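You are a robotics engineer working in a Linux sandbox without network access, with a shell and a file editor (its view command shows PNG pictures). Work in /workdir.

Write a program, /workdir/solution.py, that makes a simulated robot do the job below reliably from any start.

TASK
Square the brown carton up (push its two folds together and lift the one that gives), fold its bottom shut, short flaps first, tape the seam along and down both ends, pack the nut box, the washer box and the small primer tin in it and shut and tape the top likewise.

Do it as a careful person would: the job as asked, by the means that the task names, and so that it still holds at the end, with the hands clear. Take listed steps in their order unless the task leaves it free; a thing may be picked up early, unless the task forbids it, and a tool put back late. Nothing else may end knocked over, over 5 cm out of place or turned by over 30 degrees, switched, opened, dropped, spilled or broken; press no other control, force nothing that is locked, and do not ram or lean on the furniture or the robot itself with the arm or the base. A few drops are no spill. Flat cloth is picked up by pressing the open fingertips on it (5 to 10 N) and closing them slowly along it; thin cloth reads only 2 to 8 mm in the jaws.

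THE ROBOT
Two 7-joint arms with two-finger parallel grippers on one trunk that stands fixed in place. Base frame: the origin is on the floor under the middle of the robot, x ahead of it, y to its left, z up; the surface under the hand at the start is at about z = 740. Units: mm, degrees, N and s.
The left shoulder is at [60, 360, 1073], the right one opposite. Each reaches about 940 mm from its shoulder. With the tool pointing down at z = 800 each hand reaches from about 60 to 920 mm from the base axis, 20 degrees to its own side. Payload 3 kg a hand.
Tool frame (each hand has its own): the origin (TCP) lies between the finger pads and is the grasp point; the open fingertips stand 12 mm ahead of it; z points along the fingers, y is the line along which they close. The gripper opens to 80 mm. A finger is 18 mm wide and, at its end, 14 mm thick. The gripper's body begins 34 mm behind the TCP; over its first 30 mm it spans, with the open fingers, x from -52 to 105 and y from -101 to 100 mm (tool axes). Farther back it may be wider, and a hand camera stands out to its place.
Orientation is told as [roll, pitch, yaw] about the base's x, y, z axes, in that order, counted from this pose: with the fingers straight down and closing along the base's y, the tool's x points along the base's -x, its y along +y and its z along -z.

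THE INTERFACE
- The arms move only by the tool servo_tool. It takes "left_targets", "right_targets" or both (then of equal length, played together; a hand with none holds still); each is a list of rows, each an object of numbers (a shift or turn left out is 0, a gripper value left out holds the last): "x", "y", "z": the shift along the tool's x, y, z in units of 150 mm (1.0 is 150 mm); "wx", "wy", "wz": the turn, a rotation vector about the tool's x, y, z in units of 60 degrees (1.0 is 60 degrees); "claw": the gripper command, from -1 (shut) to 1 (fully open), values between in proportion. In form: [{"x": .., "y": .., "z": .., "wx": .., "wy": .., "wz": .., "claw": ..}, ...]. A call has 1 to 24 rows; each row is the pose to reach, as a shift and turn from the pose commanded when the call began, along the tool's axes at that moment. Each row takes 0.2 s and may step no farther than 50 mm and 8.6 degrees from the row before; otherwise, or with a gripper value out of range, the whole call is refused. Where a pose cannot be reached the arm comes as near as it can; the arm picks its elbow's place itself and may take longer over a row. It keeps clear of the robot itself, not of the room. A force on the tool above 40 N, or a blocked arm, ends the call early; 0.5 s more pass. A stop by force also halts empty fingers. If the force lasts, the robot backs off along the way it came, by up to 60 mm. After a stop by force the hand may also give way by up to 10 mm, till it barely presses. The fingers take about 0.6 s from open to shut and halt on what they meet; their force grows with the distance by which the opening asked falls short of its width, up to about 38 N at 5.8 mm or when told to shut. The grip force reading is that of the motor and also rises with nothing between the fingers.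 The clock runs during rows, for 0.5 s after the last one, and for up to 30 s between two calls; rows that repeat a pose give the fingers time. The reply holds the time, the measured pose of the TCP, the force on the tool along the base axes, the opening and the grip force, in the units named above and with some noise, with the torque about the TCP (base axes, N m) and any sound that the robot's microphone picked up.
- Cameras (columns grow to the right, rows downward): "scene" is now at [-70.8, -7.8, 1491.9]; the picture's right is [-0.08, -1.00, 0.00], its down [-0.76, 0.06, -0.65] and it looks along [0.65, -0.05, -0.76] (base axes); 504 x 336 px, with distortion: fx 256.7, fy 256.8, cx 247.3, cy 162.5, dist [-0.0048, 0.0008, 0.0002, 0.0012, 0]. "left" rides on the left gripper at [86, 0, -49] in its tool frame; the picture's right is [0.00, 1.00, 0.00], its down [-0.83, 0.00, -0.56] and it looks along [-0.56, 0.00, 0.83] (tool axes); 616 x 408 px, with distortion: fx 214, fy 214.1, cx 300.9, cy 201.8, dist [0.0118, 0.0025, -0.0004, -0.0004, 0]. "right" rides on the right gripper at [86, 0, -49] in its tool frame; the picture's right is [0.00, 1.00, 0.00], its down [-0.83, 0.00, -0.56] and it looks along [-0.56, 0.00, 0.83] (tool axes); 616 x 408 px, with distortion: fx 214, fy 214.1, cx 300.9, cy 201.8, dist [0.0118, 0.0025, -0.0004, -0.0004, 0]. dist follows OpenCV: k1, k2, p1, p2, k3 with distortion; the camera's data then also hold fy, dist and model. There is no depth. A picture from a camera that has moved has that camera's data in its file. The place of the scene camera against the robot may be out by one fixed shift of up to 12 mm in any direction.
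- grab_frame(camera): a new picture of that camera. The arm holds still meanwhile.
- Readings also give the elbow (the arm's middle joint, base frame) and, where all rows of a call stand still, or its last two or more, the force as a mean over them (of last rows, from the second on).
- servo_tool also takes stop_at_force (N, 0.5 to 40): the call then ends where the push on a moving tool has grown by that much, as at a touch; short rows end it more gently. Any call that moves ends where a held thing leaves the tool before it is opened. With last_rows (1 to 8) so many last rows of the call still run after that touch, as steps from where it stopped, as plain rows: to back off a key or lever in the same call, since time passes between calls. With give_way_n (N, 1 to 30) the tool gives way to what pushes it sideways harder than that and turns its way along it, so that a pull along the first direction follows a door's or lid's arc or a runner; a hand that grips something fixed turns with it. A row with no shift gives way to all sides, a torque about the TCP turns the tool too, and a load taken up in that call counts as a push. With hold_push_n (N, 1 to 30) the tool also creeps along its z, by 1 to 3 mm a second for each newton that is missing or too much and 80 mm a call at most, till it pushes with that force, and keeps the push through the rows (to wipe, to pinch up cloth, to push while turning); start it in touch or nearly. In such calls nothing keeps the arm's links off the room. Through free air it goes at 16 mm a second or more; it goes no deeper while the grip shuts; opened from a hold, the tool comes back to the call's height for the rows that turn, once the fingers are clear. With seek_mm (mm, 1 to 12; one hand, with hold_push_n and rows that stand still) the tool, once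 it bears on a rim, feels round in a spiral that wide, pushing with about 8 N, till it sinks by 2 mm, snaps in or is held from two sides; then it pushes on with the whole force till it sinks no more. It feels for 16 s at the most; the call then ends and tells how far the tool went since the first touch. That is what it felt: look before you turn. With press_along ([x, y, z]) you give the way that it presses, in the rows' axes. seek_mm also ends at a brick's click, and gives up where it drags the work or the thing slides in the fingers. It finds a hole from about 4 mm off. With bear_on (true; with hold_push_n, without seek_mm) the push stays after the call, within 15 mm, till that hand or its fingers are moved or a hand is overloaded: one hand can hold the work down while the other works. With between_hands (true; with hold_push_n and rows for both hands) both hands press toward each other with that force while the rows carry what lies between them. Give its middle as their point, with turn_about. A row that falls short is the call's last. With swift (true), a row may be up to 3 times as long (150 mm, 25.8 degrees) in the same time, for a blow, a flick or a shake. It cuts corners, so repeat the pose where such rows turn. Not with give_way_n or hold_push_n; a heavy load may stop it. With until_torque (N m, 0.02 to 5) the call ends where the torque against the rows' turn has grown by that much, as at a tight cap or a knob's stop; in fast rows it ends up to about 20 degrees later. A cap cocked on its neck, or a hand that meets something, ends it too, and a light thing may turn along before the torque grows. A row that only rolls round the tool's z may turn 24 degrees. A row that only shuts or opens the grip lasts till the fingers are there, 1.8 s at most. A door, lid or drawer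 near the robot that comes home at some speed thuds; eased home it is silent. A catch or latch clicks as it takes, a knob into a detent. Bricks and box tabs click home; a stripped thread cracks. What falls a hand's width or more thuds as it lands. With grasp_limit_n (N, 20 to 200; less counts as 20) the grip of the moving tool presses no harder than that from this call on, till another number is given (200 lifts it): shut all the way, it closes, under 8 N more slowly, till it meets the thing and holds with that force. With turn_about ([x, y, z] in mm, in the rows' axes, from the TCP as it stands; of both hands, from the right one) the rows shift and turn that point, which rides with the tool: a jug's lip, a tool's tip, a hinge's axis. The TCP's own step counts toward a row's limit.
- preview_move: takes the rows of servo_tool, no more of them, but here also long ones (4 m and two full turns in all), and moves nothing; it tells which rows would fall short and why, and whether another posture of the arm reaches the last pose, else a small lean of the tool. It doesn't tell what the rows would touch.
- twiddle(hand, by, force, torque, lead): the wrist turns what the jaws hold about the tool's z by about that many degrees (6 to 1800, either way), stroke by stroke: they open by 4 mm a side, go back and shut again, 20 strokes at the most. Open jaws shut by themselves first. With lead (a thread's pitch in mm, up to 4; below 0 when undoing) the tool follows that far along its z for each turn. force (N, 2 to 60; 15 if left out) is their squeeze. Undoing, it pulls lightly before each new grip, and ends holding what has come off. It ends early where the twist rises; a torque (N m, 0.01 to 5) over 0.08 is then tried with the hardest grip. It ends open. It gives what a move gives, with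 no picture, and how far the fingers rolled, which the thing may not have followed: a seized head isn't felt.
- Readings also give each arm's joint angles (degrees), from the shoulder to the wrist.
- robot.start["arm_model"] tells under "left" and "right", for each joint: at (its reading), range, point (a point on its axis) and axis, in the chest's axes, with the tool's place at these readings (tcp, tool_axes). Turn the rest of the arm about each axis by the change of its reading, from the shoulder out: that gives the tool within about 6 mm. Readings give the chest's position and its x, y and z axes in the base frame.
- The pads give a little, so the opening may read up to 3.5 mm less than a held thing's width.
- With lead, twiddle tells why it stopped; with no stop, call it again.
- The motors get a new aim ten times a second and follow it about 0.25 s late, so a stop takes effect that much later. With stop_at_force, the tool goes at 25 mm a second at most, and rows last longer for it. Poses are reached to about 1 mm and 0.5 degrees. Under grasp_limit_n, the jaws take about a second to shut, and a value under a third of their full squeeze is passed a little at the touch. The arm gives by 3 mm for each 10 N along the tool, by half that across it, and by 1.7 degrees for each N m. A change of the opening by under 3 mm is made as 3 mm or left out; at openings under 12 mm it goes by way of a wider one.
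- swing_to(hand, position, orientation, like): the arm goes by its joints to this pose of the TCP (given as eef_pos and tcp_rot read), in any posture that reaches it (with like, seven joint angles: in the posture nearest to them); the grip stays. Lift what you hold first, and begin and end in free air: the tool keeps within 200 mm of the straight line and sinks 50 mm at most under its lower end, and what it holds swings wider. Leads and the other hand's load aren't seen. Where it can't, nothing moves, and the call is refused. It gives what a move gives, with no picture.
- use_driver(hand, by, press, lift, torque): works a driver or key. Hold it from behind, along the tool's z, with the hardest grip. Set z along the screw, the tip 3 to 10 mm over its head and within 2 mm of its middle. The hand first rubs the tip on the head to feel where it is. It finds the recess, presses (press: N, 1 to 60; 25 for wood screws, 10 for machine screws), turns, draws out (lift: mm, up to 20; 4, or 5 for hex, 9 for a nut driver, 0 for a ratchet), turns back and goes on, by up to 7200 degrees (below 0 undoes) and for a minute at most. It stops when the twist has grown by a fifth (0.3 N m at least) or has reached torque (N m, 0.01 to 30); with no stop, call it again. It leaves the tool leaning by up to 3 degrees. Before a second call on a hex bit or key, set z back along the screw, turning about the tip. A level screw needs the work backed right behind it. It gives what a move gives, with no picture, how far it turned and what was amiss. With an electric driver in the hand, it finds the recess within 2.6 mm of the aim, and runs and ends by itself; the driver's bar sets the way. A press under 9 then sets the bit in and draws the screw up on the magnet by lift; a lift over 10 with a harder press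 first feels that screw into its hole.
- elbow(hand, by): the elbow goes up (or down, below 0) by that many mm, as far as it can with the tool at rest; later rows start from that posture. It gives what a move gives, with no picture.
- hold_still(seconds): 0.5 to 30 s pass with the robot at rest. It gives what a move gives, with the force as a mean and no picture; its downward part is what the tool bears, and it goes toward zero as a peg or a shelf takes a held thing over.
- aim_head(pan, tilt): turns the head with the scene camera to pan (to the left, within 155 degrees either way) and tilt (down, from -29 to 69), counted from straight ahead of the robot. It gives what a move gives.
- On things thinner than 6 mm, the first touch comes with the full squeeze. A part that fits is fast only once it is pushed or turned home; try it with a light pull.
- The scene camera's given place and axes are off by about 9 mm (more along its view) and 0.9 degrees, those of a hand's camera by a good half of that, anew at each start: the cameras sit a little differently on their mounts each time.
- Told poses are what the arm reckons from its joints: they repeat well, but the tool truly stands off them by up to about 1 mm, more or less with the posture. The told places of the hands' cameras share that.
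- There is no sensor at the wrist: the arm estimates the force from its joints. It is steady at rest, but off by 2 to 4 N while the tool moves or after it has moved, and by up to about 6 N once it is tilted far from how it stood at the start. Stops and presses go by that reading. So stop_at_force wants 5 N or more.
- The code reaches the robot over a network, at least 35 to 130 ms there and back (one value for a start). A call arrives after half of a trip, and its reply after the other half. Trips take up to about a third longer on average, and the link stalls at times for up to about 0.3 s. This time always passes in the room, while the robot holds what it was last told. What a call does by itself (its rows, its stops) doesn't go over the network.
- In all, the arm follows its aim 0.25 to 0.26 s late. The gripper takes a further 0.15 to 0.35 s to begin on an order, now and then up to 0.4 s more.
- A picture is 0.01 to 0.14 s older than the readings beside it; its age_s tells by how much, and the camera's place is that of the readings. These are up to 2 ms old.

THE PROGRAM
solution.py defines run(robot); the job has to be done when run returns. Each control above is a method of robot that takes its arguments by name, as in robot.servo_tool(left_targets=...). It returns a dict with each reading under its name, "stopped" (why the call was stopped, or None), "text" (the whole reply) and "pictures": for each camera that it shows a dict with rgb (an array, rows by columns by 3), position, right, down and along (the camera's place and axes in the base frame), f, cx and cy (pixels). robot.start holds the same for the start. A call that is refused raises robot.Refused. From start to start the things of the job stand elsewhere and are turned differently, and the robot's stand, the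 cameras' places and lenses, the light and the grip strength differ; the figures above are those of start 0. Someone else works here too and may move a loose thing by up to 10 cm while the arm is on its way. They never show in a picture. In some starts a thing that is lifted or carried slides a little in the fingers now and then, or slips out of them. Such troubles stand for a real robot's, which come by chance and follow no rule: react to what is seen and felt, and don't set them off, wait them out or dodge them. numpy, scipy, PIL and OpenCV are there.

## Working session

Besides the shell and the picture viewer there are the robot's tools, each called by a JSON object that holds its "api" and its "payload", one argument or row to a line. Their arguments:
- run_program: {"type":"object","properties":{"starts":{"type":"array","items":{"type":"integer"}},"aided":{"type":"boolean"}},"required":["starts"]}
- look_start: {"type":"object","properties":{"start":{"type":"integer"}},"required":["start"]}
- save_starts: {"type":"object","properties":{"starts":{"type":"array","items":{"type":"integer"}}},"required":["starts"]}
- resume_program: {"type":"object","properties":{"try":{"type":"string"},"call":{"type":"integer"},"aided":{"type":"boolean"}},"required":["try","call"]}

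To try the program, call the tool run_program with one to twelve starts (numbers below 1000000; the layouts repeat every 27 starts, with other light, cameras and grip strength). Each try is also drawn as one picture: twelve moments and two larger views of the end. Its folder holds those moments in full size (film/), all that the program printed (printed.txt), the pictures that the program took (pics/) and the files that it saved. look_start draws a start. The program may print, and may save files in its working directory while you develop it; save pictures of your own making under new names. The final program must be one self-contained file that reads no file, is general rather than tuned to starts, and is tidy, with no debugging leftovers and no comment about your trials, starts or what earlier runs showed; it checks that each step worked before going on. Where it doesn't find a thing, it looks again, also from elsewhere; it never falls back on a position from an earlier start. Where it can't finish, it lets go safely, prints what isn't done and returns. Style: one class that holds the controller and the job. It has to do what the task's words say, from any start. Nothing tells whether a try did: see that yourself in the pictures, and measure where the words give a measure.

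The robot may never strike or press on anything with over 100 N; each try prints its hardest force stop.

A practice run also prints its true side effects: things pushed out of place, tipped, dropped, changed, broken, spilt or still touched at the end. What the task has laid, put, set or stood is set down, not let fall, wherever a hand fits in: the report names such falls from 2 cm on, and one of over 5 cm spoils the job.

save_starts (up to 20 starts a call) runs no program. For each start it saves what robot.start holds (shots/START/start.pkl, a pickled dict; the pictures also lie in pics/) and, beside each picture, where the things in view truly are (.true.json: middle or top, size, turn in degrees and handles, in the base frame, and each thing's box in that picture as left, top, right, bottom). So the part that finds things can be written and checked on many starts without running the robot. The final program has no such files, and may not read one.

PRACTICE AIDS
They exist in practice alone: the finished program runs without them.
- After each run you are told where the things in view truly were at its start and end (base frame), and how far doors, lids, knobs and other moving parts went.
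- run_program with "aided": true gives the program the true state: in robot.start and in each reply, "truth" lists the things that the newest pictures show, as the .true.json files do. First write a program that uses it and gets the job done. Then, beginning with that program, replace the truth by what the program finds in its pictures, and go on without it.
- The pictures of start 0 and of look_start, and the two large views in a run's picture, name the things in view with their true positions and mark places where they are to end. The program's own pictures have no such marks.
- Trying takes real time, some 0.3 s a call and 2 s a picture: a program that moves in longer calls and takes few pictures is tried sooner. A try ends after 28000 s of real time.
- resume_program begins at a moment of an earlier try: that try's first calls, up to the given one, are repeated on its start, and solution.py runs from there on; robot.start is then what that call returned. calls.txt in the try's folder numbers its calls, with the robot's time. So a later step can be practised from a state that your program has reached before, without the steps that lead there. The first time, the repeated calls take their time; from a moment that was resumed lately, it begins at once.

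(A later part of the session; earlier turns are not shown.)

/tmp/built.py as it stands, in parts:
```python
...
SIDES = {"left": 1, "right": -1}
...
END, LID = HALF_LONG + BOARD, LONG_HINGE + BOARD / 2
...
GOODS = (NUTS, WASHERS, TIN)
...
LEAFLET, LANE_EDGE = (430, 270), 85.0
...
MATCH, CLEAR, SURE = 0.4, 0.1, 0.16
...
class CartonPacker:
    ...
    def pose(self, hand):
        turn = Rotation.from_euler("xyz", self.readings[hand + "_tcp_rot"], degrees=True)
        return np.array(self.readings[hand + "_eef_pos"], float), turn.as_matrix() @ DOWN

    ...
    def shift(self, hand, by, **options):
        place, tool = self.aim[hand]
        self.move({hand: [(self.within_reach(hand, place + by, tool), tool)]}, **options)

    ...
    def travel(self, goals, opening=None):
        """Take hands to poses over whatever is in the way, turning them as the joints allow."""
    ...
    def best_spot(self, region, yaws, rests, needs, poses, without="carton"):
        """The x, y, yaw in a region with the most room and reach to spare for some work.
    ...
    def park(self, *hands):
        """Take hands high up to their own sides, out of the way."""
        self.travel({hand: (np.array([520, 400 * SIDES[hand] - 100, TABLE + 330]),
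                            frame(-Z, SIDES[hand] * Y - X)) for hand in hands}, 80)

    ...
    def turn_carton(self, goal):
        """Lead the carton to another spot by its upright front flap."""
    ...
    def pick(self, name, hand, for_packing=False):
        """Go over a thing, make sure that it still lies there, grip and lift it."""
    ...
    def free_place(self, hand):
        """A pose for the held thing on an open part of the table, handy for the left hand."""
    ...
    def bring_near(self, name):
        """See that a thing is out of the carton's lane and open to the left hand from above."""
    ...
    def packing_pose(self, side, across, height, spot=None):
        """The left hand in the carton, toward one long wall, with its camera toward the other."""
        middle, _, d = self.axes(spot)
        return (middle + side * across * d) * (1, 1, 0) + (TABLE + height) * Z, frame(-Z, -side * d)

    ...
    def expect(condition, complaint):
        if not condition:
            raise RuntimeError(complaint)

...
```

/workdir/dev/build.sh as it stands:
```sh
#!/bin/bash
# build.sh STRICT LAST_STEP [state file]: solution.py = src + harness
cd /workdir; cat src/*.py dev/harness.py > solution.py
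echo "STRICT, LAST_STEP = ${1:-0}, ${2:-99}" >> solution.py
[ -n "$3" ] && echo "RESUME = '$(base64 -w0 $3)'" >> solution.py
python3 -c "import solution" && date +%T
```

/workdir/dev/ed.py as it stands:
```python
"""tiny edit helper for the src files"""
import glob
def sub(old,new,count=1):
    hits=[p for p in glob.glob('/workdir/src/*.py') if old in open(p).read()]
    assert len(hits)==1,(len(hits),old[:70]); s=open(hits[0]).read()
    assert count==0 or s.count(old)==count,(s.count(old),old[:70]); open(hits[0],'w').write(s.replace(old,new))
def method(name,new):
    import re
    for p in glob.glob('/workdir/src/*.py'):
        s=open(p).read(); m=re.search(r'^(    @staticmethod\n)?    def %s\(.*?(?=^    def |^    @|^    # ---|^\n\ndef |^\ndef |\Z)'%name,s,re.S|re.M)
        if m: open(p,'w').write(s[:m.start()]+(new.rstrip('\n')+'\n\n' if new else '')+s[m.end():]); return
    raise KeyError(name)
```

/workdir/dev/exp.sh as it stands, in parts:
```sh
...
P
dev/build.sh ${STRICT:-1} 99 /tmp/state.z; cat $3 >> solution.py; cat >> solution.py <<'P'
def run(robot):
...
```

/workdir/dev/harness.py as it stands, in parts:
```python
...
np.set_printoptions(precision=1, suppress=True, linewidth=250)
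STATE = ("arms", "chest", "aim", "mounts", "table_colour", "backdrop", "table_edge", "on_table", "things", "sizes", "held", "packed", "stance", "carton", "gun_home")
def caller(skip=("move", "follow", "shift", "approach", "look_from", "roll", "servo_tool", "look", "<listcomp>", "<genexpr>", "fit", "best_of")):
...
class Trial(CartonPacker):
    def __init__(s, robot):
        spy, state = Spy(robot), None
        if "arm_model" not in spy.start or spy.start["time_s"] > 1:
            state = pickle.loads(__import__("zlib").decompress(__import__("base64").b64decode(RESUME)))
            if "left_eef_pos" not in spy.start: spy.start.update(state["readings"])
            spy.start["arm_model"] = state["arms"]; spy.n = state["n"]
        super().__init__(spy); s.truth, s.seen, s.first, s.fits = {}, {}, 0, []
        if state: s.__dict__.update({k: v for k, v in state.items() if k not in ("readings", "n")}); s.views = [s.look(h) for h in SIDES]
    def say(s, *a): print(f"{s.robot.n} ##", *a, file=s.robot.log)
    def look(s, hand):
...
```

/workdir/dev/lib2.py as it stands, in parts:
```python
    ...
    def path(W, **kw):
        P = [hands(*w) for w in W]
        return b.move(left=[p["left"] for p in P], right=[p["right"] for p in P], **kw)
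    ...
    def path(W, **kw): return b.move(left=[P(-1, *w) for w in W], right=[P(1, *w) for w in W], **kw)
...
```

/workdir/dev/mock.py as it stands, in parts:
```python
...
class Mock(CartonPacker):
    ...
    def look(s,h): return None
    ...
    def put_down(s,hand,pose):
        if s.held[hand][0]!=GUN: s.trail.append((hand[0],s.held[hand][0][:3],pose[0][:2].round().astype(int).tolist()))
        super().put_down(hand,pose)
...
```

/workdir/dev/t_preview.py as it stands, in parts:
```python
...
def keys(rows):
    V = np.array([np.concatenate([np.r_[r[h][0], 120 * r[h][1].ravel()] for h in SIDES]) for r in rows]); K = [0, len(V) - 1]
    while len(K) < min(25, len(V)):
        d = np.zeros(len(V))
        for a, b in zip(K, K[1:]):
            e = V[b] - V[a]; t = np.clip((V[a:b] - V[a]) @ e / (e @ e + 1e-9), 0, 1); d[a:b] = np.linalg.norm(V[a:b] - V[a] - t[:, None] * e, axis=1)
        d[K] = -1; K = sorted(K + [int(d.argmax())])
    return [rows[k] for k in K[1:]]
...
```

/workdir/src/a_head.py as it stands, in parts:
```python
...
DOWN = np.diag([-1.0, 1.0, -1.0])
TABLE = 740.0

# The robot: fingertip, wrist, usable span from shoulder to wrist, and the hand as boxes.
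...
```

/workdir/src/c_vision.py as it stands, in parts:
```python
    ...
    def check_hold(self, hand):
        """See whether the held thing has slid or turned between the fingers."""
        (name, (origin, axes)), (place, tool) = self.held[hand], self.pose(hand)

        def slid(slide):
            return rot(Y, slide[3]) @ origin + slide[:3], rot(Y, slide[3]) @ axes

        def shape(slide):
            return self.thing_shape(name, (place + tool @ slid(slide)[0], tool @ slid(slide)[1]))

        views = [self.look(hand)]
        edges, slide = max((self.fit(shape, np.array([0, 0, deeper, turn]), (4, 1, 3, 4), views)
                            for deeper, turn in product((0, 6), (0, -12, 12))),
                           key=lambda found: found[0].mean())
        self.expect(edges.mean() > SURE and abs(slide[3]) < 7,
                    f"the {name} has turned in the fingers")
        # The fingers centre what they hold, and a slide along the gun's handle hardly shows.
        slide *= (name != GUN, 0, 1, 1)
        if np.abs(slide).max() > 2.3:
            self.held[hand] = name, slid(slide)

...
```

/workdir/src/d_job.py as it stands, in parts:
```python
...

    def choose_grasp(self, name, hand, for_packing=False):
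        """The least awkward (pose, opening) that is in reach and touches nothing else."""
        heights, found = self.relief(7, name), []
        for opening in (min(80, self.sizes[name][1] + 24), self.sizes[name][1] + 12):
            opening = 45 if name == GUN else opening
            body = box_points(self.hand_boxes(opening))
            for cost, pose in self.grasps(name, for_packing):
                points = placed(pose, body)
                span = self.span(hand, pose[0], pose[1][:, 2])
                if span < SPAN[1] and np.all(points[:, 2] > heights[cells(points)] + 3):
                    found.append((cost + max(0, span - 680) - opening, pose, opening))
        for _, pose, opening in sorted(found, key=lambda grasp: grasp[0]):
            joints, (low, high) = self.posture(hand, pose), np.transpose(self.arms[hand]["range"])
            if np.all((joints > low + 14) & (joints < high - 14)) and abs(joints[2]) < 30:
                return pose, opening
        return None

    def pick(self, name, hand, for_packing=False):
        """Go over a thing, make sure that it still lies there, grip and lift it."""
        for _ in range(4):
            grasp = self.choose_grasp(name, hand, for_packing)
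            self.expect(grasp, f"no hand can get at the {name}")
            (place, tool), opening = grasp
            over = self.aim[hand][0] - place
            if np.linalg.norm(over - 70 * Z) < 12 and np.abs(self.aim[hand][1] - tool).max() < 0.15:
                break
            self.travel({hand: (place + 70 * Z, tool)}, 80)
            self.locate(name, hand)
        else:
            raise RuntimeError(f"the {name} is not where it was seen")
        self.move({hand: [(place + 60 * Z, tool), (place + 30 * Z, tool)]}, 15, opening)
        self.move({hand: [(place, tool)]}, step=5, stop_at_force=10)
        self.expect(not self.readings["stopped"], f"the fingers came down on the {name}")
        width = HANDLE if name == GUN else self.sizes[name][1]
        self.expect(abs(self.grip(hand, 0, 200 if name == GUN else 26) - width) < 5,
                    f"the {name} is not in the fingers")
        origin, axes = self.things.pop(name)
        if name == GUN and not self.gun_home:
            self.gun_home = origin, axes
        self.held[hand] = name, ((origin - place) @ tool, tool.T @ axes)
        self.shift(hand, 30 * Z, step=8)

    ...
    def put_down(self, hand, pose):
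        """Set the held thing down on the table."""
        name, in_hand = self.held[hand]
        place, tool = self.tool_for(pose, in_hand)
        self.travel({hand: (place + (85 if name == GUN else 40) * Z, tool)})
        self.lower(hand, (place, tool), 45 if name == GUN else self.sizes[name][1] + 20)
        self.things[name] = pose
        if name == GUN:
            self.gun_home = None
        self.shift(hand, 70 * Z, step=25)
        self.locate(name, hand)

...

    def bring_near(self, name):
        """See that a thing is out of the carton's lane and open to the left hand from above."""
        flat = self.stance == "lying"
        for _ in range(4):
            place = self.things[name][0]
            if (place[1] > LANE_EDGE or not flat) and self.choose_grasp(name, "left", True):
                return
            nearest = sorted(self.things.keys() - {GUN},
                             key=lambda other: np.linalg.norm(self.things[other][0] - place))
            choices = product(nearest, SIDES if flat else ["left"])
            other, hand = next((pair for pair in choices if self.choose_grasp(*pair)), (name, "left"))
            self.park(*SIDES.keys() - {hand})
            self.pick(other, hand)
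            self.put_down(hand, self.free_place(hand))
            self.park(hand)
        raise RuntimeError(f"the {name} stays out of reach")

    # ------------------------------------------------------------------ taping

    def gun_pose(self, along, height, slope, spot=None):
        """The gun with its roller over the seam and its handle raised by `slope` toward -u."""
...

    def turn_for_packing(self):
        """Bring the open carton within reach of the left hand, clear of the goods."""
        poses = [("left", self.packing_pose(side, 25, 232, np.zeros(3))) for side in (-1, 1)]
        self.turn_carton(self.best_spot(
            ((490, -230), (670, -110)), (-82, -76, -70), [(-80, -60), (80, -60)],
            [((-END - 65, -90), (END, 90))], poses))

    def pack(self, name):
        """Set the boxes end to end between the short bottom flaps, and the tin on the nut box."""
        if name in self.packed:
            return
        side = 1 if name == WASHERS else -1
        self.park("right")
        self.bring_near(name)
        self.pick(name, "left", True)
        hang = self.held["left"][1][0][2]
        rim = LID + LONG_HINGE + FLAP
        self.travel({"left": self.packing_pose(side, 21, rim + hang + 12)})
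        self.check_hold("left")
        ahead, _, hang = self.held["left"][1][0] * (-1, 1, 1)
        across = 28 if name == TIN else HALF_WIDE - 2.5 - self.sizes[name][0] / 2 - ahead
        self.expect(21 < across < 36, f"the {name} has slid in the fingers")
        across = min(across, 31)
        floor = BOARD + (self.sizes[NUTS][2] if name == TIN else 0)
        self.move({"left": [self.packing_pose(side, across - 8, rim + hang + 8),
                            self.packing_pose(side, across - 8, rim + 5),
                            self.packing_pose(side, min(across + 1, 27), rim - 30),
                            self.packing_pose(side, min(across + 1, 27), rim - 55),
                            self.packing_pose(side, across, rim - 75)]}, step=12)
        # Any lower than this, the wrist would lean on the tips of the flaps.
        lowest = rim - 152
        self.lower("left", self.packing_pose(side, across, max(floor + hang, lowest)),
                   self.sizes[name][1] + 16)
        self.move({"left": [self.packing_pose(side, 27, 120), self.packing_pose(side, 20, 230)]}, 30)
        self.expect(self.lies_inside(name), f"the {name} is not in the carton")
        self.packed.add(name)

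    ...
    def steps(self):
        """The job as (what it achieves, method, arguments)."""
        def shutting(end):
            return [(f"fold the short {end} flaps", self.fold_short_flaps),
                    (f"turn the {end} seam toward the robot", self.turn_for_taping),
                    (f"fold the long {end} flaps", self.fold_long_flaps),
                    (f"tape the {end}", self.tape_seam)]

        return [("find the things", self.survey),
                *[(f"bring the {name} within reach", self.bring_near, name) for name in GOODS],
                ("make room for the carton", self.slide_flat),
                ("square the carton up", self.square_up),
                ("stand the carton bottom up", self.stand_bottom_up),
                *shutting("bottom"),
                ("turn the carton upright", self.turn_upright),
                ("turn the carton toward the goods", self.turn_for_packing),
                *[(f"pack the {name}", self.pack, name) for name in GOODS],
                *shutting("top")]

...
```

View /tmp/a.png

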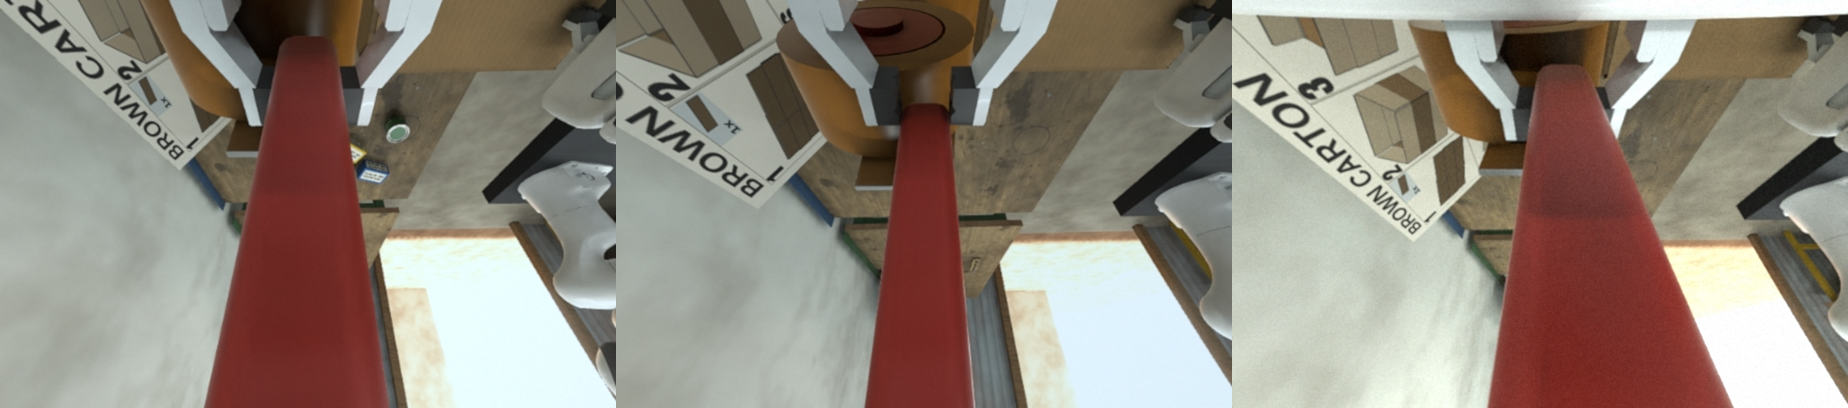

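```bash
cd /workdir && cat dev/holds.py; for t in gun nut washer tin; do echo "-- $t"; python3 dev/holds.py $t 06 07 2>&1 | python3 -c "
import sys,re,numpy as np
n=0
for l in sys.stdin:
    m=re.search(r'true \[([^]]*)\]',l); n+=1
    if not m: continue
    v=np.array(m[1].split(),float)
    if np.abs(v).max()>3.5: print(l.strip()[:110])
print('of',n)"; done; grep -H "left the tool" runs/0[67]*/log.txt | sed 's/ F\[.*stopped in/ /; s/(.*//; s/runs.//; s/.log.txt//' | cut -c1-100
```

```text
import sys,re; sys.path.insert(0,'/workdir/dev')
from off import *
def cases(pats,what):
  for pat in pats:
    for R in sorted(glob.glob(f'/workdir/runs/{pat}*')):
      for n,name,rest in re.findall(r'^(\d+) ## hold (.*?) (e0.*)',open(R+'/log.txt').read(),re.M):
        if what not in name: continue
        p,(v,)=recall(R.split('/')[-1],f"{int(n):03d}{'r' if name==GUN else 'l'}"); t=[t for t in v['truth'] if name in t['name']]
        if not t: continue
        place,tool=tool_of(v); true=(np.array(t[0]['centre'])-place)@tool-placed(p.held[v['hand']][1],(0,0,SIZES[name][2]/2))
        yield R.split('/')[-1],n,p,v,true,rest
if __name__=='__main__':
    for R,n,p,v,true,rest in cases(sys.argv[2:],sys.argv[1]): print(R,n,re.sub(' +',' ',rest),'true',true.round(1))
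-- gun
of 9
-- nut
of 8
-- washer
of 8
-- tin
of 8
068_start12:133 267s experiment R[ 636 -640  860]  row 2 
072_start14:21 67s travel<put_down L[633 177 835]  row 20 
072_start6:307 684s travel<put_down R[ 562 -654  860]  row 14 
073_start17:268 609s pick<pack L[565 158 806]  row 4 
073_start18:23 72s travel<put_down L[667 282 811]  row 16 
073_start18:238 526s travel<pack L[603  34 980]  row 20 
073_start21:26 71s travel<put_down L[602 180 808]  row 16 
073_start21:183 416s travel<run_gun R[ 688 -784  852]  row 5 
073_start22:24 68s lower<put_down L[691 247 792]  row 2 
073_start22:300 647s travel<run_gun R[ 788 -422  905]  row 20 
073_start22:370 804s travel<run_gun R[ 800 -380  926]  row 4 
078_start21:262 591s pick<pack L[775 142 806]  row 4 
078_start22:145 313s travel<tape_far_end R[ 769 -507  868]  row 13 
079_start15:166 390s pick<pack L[725 206 804]  row 4 
079_start15:180 415s pick<pack L[725 206 803]  row 4 
079_start16:231 527s pick<pack L[581 206 806]  row 4 
079_start5:215 479s travel<pack L[592  -2 998]  row 14 
079_start5:462 906s travel<put_down L[644 218 809]  row 12 
079_start5:492 955s travel<put_down L[644 219 806]  row 8 
```

```bash
cd /workdir && python3 - <<'E'
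s=open('dev/holds.py').read()
s=s.replace("""      for n,name,rest in re.findall""","""      if not glob.glob(R+'/log.txt'): continue
      for n,name,rest in re.findall""").replace("for t in v['truth'] if","for t in v['truth'] or [] if")
open('dev/holds.py','w').write(s)
E
python3 dev/holds.py "" 072 073 078 079 > /tmp/holds.txt 2>&1; tail -2 /tmp/holds.txt; python3 - <<'E'
import re,numpy as np
n=0
for l in open('/tmp/holds.txt'):
    m=re.search(r'true \[([^]]*)\]',l); n+=1
    if not m: continue
    v=np.array(m[1].split(),float); R,k=l.split()[:2]
    name=re.search(rf'^{k} ## hold (.*?) e0',open(f'/workdir/runs/{R}/log.txt').read(),re.M)[1]
    if np.abs(v).max()>3.5: print(name,l.strip()[:110])
print('of',n)
E
```

```text
079_start9 204 e0.27 n103 [-0.2 0. -0. -0.1] true [-1.4  0.   1.4]
079_start9 264 e0.40 n64 [ 0. -0. 0.6 -0.1] true [ 1.3 -1.1  1.2]
tape gun 072_start26 287 e0.44 n70 [-3.7 -0.6 -0.3 -0.7] true [-3.6 -1.3 -1.1]
tape gun 073_start17 147 e0.41 n66 [-0.5 -0.1 -0.4 8.8] true [ 1.7 -0.4  7. ]
tape gun 078_start17 132 e0.40 n66 [-10. 0.5 -0.4 9.3] true [ 1.2 -1.2  4.9]
tape gun 078_start2 297 e0.43 n69 [ 0. 0. -2.1 0.2] true [ 3.7 -1.2  0.7]
small primer tin 078_start21 280 e0.20 n101 [ 2.1 0. 5. -0.4] true [ 1.5 -0.7  5.5]
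nut box 079_start11 201 e0.40 n123 [0.6 0. 3.5 3.4] true [ 1.2 -0.3  4.2]
tape gun 079_start15 293 e0.44 n46 [ -6.3 0.9 -16.5 14.6] true [ 3.3 -0.6  5.2]
tape gun 079_start7 297 e0.38 n82 [-0. -0. 22.1 -1.6] true [ 1.8 -0.4 23.1]
of 150
```

```bash
cd /workdir && python3 - <<'E'
import sys; sys.path.insert(0,'dev')
from ed import *
sub('''                    found.append((cost + max(0, span - 680) - opening, pose, opening))''',
'''                    cost += max(0, span - 680) - opening - 40 * self.hovers(hand, pose)
                    found.append((cost, pose, opening))''')
sub('''    def choose_grasp(self, name, hand, for_packing=False):''','''    def hovers(self, hand, pose):
        """Whether the hand already stands over this pose."""
        place, tool = self.aim[hand]
        return np.linalg.norm(place - pose[0] - HOVER) < 12 and np.abs(tool - pose[1]).max() < 0.1

    def choose_grasp(self, name, hand, for_packing=False):''')
sub('''            over = self.aim[hand][0] - place
            if np.linalg.norm(over - 70 * Z) < 12 and np.abs(self.aim[hand][1] - tool).max() < 0.15:
                break
            self.travel({hand: (place + 70 * Z, tool)}, 80)''','''            if count and self.hovers(hand, (place, tool)):
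                break
            self.travel({hand: (place + HOVER, tool)}, 80)''')
sub('''        for _ in range(4):
            grasp = self.choose_grasp''','''        for count in range(5):
            grasp = self.choose_grasp''')
sub('''        self.shift(hand, 70 * Z, step=25)
        self.locate''','''        self.shift(hand, HOVER, step=25)
        self.locate''')
sub('''TABLE = 740.0
''','''TABLE, HOVER = 740.0, 70 * Z
''')
sub('''        self.expect(edges.mean() > SURE and abs(slide[3]) < 7,
                    f"the {name} has turned in the fingers")''','''        self.expect(edges.mean() > SURE and slide[2] < 12 and abs(slide[3]) < 7,
                    f"the {name} has moved in the fingers")''')
method('bring_near','''    def bring_near(self, name):
        """See that a thing is out of the carton's lane and open to the left hand from above."""
        flat = self.stance == "lying"
        for _ in range(4):
            place = self.things[name][0]
            in_lane = place[1] < LANE_EDGE
            if not flat:
                self.turn_carton(self.spot_aside() if in_lane else self.spot_for_packing())
            if not in_lane and self.choose_grasp(name, "left", True):
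                return
            apart = {other: np.linalg.norm(pose[0] - place) for other, pose in self.things.items()}
            nearby = sorted((other for other in GOODS if apart.get(other, np.inf) < 130), key=apart.get)
            choices = product(nearby, SIDES if flat else ["left"])
            other, hand = next((pair for pair in choices if self.choose_grasp(*pair)), (name, "left"))
            self.park(*SIDES.keys() - {hand})
            self.pick(other, hand)
            self.put_down(hand, self.free_place(hand))
            self.park(hand)
        raise RuntimeError(f"the {name} stays out of reach")
''')
method('turn_for_packing','''    def spot_for_packing(self):
        """A spot for the open carton within reach of the left hand, clear of the goods."""
        poses = [("left", self.packing_pose(side, 25, 232, np.zeros(3))) for side in (-1, 1)]
        return self.best_spot(((490, -230), (670, -110)), (-82, -76, -70), [(-80, -60), (80, -60)],
                              [((-END - 65, -90), (END, 90))], poses)

    def spot_aside(self):
        """A spot for the open carton that leaves the hand room at a thing fallen beside it."""
        return self.best_spot(((490, -380), (670, -240)), [-82], [(-80, -60), (80, -60)],
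                              [((-END - 100, -110), (END, 110))], [])
''')
sub('''        self.park("right")
        self.bring_near(name)
''','''        self.bring_near(name)
        self.park("right")
''')
sub('''                ("turn the carton toward the goods", self.turn_for_packing),
''','')
E
cat dev/mock.py | head -80; ls runs/079_start5/*.z runs/079_start24/*.z | tr '\n' ' '
```

```text
"""kinematic mock: runs the job's motions on the true layouts and reports reach and clearance"""
import sys; sys.path.insert(0,'/workdir/dev')
from off import *
from lay import layout
import vis, inspect as insp
def table_edge(s):
    c=vis.load(f'/workdir/shots/{s}/pics/000_scene'); im=np.log(np.float32(vis.rectify(c,(0,0,740),X,Y,(300,700),(-500,200),0.5))+12)
    g=np.median(im[...,0]-im[...,2],0); return 300+2*(np.argmax(g[6:]-g[:-6])+3)
class Sim:
    def __init__(s,p): s.p=p; s.start=p.robot.start; s.cmd=dict(p.aim); s.r=dict(s.start); s.time=0; s.notes={}; s.q={h:np.array(s.r[h+'_joint angles']) for h in SIDES}
    def note(s,kind,v):
        f=[x for x in insp.stack(0) if x.function not in ('note','servo_tool','move','follow','shift','approach','look_from','roll')]
        k=kind+'@'+f[0].function+(':'+f[1].function if f[0].function in('travel','lower') else '')
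        s.notes[k]=max(s.notes.get(k,0),round(v))
    def track(s,h,pose):
        p=s.p; q=s.q[h]; low,high=np.transpose(p.arms[h]['range'])
        for k in range(5):
            place,tool,points,axes=p.forward(h,q)
            miss=np.r_[(pose[0]-place)/300,cv2.Rodrigues(pose[1]@tool.T)[0].ravel()]
            J=np.vstack([np.cross(axes,place-points).T/300,axes.T]); used=(2*q-low-high)/(high-low)
            W=np.diag(1/(1+30*used**20)); Ji=W@J.T@np.linalg.inv(J@W@J.T+1e-4*np.eye(6)); e=-0.04*used**7*(k<2)
            d=Ji@(miss-J@e)+e; q=np.clip(q+np.degrees(d/max(1,4*abs(d).max())),low,high)
        s.q[h]=q; place,tool=p.forward(h,q)[:2]; return np.linalg.norm(place-pose[0])+100*abs(tool-pose[1]).max()
    def servo_tool(s,**kw):
        p=s.p; n=max(len(kw.get(h+'_targets',())) for h in SIDES); base=dict(s.cmd); assert 1<=n<=24
        H=p.relief(0,'carton'); plates=p.carton_shape(p.carton)[1] if p.carton is not None else []
        fn=[x.function for x in insp.stack(0)]
        if 'pick' in fn or 'put_down' in fn: H=p.backdrop
        for i in range(n):
            body={}
            for h in SIDES:
                if h+'_targets' in kw:
                    r=kw[h+'_targets'][i]; o,A=base[h]
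                    new=o+A@[r['x'],r['y'],r['z']]*150, A@rot(np.array([r['wx'],r['wy'],r['wz']]),60)
                    assert np.linalg.norm(new[0]-s.cmd[h][0])<=50 and np.degrees(Rotation.from_matrix(s.cmd[h][1].T@new[1]).magnitude())<=8.6
                    s.cmd[h]=new; e=s.track(h,new)
                    if e>4: s.note('reach-'+h[0],e)
                    if e>30: s.q[h]=p.posture(h,new)
                    if 'claw' in r:
                        assert -1<=r['claw']<=1; s.r[h+'_opening']=40*(r['claw']+1)
                        if r['claw']==-1: s.r[h+'_opening']=(22 if h=='right' and p.stance!='lying' else 50) if 'pick' in fn else 3
                body[h]=placed(s.cmd[h],box_points(p.hand_boxes(s.r[h+'_opening']),22))
                if h in p.held: body[h]=np.vstack([body[h],placed(s.cmd[h],placed(p.held[h][1],box_points(p.bulk(p.held[h][0]),22)))])
                if h+'_targets' in kw:
                    d=np.max(H[cells(body[h])]-body[h][:,2])
                    if d>2: s.note('hit-'+h[0],d)
                    if 'travel' in fn:
                        for (o,A),(lo,hi) in plates:
                            l=(body[h]-o)@A
                            k=np.all((l>np.array(lo)-4)&(l<np.array(hi)+4),1).sum()
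                            if k: s.note('carton-'+h[0],k)
            from scipy.spatial import cKDTree
            d=cKDTree(body['left']).query(body['right'],distance_upper_bound=30)[0].min()
            if d<20: s.note('hands',20-d)
        s.time+=0.2*n+0.6
        for h in SIDES:
            s.r[h+'_eef_pos']=s.cmd[h][0]; s.r[h+'_tcp_rot']=Rotation.from_matrix(s.cmd[h][1]@DOWN).as_euler('xyz',degrees=True); s.r[h+'_joint angles']=s.q[h]
        return dict(s.r,text='heard: rip snap',stopped=None)
class Mock(CartonPacker):
    def survey(s):
        for stops in SURVEY: s.travel({hand:(np.array([560,y,TABLE+280]),frame(-Z,rot(Z,heading)@X)) for hand,(y,heading) in zip(SIDES,stops)},80)
        T={k.replace('red ',''):v for k,v in layout(s.n).items()}; T.update(EXTRA.get(str(s.n),{}))
        s.carton=np.r_[T['brown carton']['centre'][:2],T['brown carton']['yaw'],2,0,0,0,0.]
        for n in SIZES: s.things[n]=tpose(T[n])
        s.table_edge=table_edge(s.n); s.on_table=((MAP_GRID[:,0]>s.table_edge)&(MAP_GRID[:,1]<380)).reshape(MAP_SHAPE)
        o,A=standing(*T['foot']); b,a,_=((MAP_GRID-o)@A).T
        s.backdrop=np.float32(TABLE+np.clip(2*b+8,0,270)*(abs(a)<215)).reshape(MAP_SHAPE); s.trail=[]
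    def look(s,h): return None
    def measure(s,*a): return True
    def measure_carton(s,v):
        c=s.carton[:3].round().astype(int).tolist()
        if not s.trail or s.trail[-1]!=c: s.trail.append(c)
        return True
    def put_down(s,hand,pose):
        if s.held[hand][0]!=GUN: s.trail.append((hand[0],s.held[hand][0][:3],pose[0][:2].round().astype(int).tolist()))
        super().put_down(hand,pose)
    def confirm_carton(s,*a): pass
    def check_hold(s,h): pass
    def unwind(s,h): s.robot.q[h]=s.posture(h,s.aim[h]); s.readings[h+'_joint angles']=s.robot.q[h]
    def press_roller(s,st,way): return 10 if way[1] else 3
runs/079_start24/state000.z runs/079_start24/state013.z runs/079_start24/state024.z runs/079_start24/state038.z runs/079_start24/state049.z runs/079_start24/state057.z runs/079_start24/state066.z runs/079_start24/state085.z runs/079_start24/state141.z runs/079_start24/state152.z runs/079_start24/state161.z runs/079_start24/state177.z runs/079_start24/state283.z runs/079_start24/state300.z runs/079_start24/state309.z runs/079_start24/state322.z runs/079_start24/state341.z runs/079_start24/state396.z runs/079_start5/state000.z runs/079_start5/state013.z runs/079_start5/state029.z runs/079_start5/state043.z runs/079_start5/state053.z runs/079_start5/state067.z runs/079_start5/state078.z runs/079_start5/state086.z runs/079_start5/state095.z runs/079_start5/state114.z runs/079_start5/state170.z runs/079_start5/state181.z runs/079_start5/state190.z runs/079_start5/state206.z runs/079_start5/state492.z runs/079_start5/state494.z 
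```

```bash
cd /workdir && python3 - <<'E'
s=open('dev/harness.py').read()
s=s.replace("""s.views = [s.look(h) for h in SIDES]
""","""s.views = [s.look(h) for h in SIDES]; exec(PATCH)
""",1).replace("STATE = (","PATCH = ''\nSTATE = (",1)
open('dev/harness.py','w').write(s)
s=open('dev/build.sh').read()
s=s.replace("python3 -c","""[ -n "$4" ] && echo "PATCH = '''$4'''" >> solution.py\npython3 -c""")
open('dev/build.sh','w').write(s)
E
sed -n 80,120p dev/mock.py; dev/build.sh 0 15 runs/079_start5/state206.z "s.first -= 1; s.things.pop(WASHERS); s.recover()"
```

```text
    def press_roller(s,st,way): return 10 if way[1] else 3
    def hold_down(s,pose,u): s.move({'left':[pose]})
    def seam_taped(s): return s.carton[FRONT]>80
    def lies_inside(s,n): return True
EXTRA=json.load(open('/workdir/dev/extra.json'))
if __name__=='__main__':
    import warnings; warnings.simplefilter('ignore')
    for n in map(int,sys.argv[1:]):
        p=packer(n,Mock); p.n=n; p.robot=Sim(p); err=''
        try:
            for what,step,*a in p.steps(): step(*a)
        except RuntimeError as e: err=f'FAILED {what}: {e}'
        print(n,f'edge{p.table_edge} t{p.robot.time:.0f}',str(p.trail).replace(' ',''),err,*[f'{k}={v}' for k,v in p.robot.notes.items()],flush=True)
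13:29:08
```

{"api": "resume_program", "payload": {
  "try": "079_start5",
  "call": 215,
  "aided": true
}}

```text
start 5: the program ran to its end; ended at 643 s after 90 calls; force stops 0; side effects: none; picture: runs/080_start5/film.png
truly, at the start (base frame, mm): brown carton middle [681.0, -208.0, 742.0], turned -88.0 degrees; nut box middle [550.0, 85.0, 759.0], turned -82.0 degrees; brown carton inside top [636.0, -210.0, 828.0], turned -88.0 degrees; washer box middle [743.0, 21.0, 756.0], turned 110.0 degrees; small primer tin middle [648.0, -12.0, 760.0], turned -136.0 degrees; brown carton back bottom flap middle [593.0, -382.0, 752.0], turned to 0.0 degrees (shut 90.0, open 0.0); brown carton back wall middle [687.0, -378.0, 752.0], turned to 178.0 degrees (shut 90.0, open 0.0); brown carton front bottom flap middle [587.0, -212.0, 742.0], turned to 0.0 degrees (shut 90.0, open 0.0); brown carton left bottom flap middle [589.0, -177.0, 749.0], turned to 0.0 degrees (shut 90.0, open 0.0); brown carton back top flap middle [781.0, -374.0, 752.0], turned to 0.0 degrees (shut 90.0, open 0.0); brown carton left wall middle [679.0, -173.0, 749.0], turned to 2.0 degrees (shut 90.0, open 0.0)
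truly, at the end (base frame, mm): brown carton middle [539.0, -137.0, 792.0], turned 104.0 degrees; nut box middle [584.0, -126.0, 763.0], turned -166.0 degrees; brown carton inside top [623.0, -116.0, 748.0], turned 104.0 degrees; washer box middle [668.0, -103.0, 760.0], turned 14.0 degrees; small primer tin middle [596.0, -122.0, 802.0], turned -142.0 degrees; brown carton front top flap middle [539.0, -137.0, 886.0], turned to -0.0 degrees (shut 90.0, open 0.0); brown carton back top flap middle [707.0, -95.0, 886.0], turned to 0.8 degrees (shut 90.0, open 0.0); brown carton right top flap middle [594.0, 3.0, 882.0], turned to -0.0 degrees (shut 90.0, open 0.0); brown carton left top flap middle [652.0, -234.0, 882.0], turned to 0.0 degrees (shut 90.0, open 0.0); brown carton back wall middle [707.0, -95.0, 792.0], turned to 90.2 degrees (shut 90.0, open 0.0); brown carton right wall middle [594.0, 3.0, 792.0], turned to 89.8 degrees (shut 90.0, open 0.0); brown carton left wall middle [652.0, -234.0, 792.0], turned to 89.8 degrees (shut 90.0, open 0.0); brown carton front bottom flap middle [581.0, -126.0, 742.0], turned to 90.1 degrees (shut 90.0, open 0.0); brown carton back bottom flap middle [665.0, -105.0, 742.0], turned to 90.1 degrees (shut 90.0, open 0.0); brown carton right bottom flap middle [604.0, -39.0, 746.0], turned to 89.8 degrees (shut 90.0, open 0.0); brown carton left bottom flap middle [642.0, -192.0, 746.0], turned to 89.8 degrees (shut 90.0, open 0.0)
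truly, parts that move: brown carton back bottom flap turns from 90 (shut) to 0 (open) degrees: 0 at the start, -0.2 to 90.2 on the way, 90.1 at the end; brown carton back wall turns from 90 (shut) to 0 (open) degrees: 178 at the start, 47.7 to 178 on the way, 90.2 at the end; brown carton front bottom flap turns from 90 (shut) to 0 (open) degrees: 0 at the start, -0.3 to 90.3 on the way, 90.1 at the end; brown carton left bottom flap turns from 90 (shut) to 0 (open) degrees: 0 at the start, 0 to 118.9 on the way, 89.8 at the end; brown carton back top flap turns from 90 (shut) to 0 (open) degrees: 0 at the start, 0 to 1.8 on the way, 0.8 at the end; brown carton left wall turns from 90 (shut) to 0 (open) degrees: 2 at the start, 2 to 132.3 on the way, 89.8 at the end; brown carton front top flap turns from 90 (shut) to 0 (open) degrees: 0 at the start, -0.5 to 4.9 on the way, -0 at the end; brown carton left top flap turns from 90 (shut) to 0 (open) degrees: 0 at the start, 0 to 0 on the way, 0 at the end
Trying to pack the small primer tin: the small primer tin slipped out of the fingers.
```

```bash
cd /workdir && grep -E "##|!!" runs/080_start5/log.txt | sed 's/ q\[[^]]*\]//; s/  */ /g' | cut -c1-130
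```

```text
207 ## MOVED washer box [549.0, 189.0, 756.0] [595.0, -5.0, 756.0] -76.0 0
208 ## RECOVER
211 ## share yellow 0.0
212 ## measure washer box True m0.71 e0.27 [595. -3.5 103.6] err [-0. 1.5 -0.4] tilt 0
215 ## carton True e0.20 e0.20 n952 [ 595.1 -173.3 -82. 89.9 -0.4 1.3 0.6 -0.1] drift [-0.2 0.2 -0.1] err [ 0.1 -0.3 0. -0.1 -0.2 
215 ## STEP 13 pack the washer box 13:35:52
224 ## carton True e0.19 e0.19 n952 [ 629.1 -339. -81.9 90.3 -0.3 1.2 0.4 0.1] drift [-0.2 0.1 0.1] err [ 0.1 -0.5 0.1 0.1 -0.3 1.
227 ## measure washer box True m0.93 e0.30 [595.5 -4. 103.9] err [ 0.5 1. -0.1] tilt 0
238 ## measure washer box True m0.98 e0.30 [612.7 299. 160.1] err [-1.3 -0. 0.1] tilt 0
248 ## carton True e0.20 e0.20 n1018 [ 623.2 -115.7 -76.3 89.6 -0.2 0.9 0.2 0.7] drift [-0.4 0.1 -0.3] err [ 0.2 0.3 -0.3 -0.4 -0.
251 ## measure washer box True m0.95 e0.29 [613. 298.8 160.1] err [-1. -0.2 0.1] tilt 0
259 ## hold washer box e0.38 n78 [-1. 0. 1. -0.3]
265 ## share yellow 0.032
265 ## STEP 14 pack the small primer tin 13:37:19
268 ## measure small primer tin True m1.00 e0.21 [726.7 217.6 0. ] err [ 0.7 -0.4 0. ] tilt 0
273 603s travel<pack L[709 167 832] F[ 0.4 0.6 -0.8] o18 g0 !! stopped in row 6 (left hand): the held thing left the tool; the com
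273 ## RECOVER
276 ## share green 0.0
277 ## measure small primer tin True m1.00 e0.18 [725.9 193.9 0. ] err [-0.1 -0.1 0. ] tilt 0
280 ## carton True e0.19 e0.19 n1018 [ 623. -115.7 -76.2 89.4 -0.1 0.7 0.1 1. ] drift [-0.2 -0.1 0. ] err [-0. 0.3 -0.2 -0.6 -0.1 
283 ## measure small primer tin True m1.00 e0.21 [726. 193.9 0. ] err [ 0. -0.1 0. ] tilt 0
290 ## hold small primer tin e0.19 n101 [0.3 0. 0.8 0.5]
296 ## share green 0.047
296 ## STEP 15 fold the short top flaps 13:37:59
```

```bash
cd /workdir && dev/build.sh 0 99
```

```text
13:38:31
```

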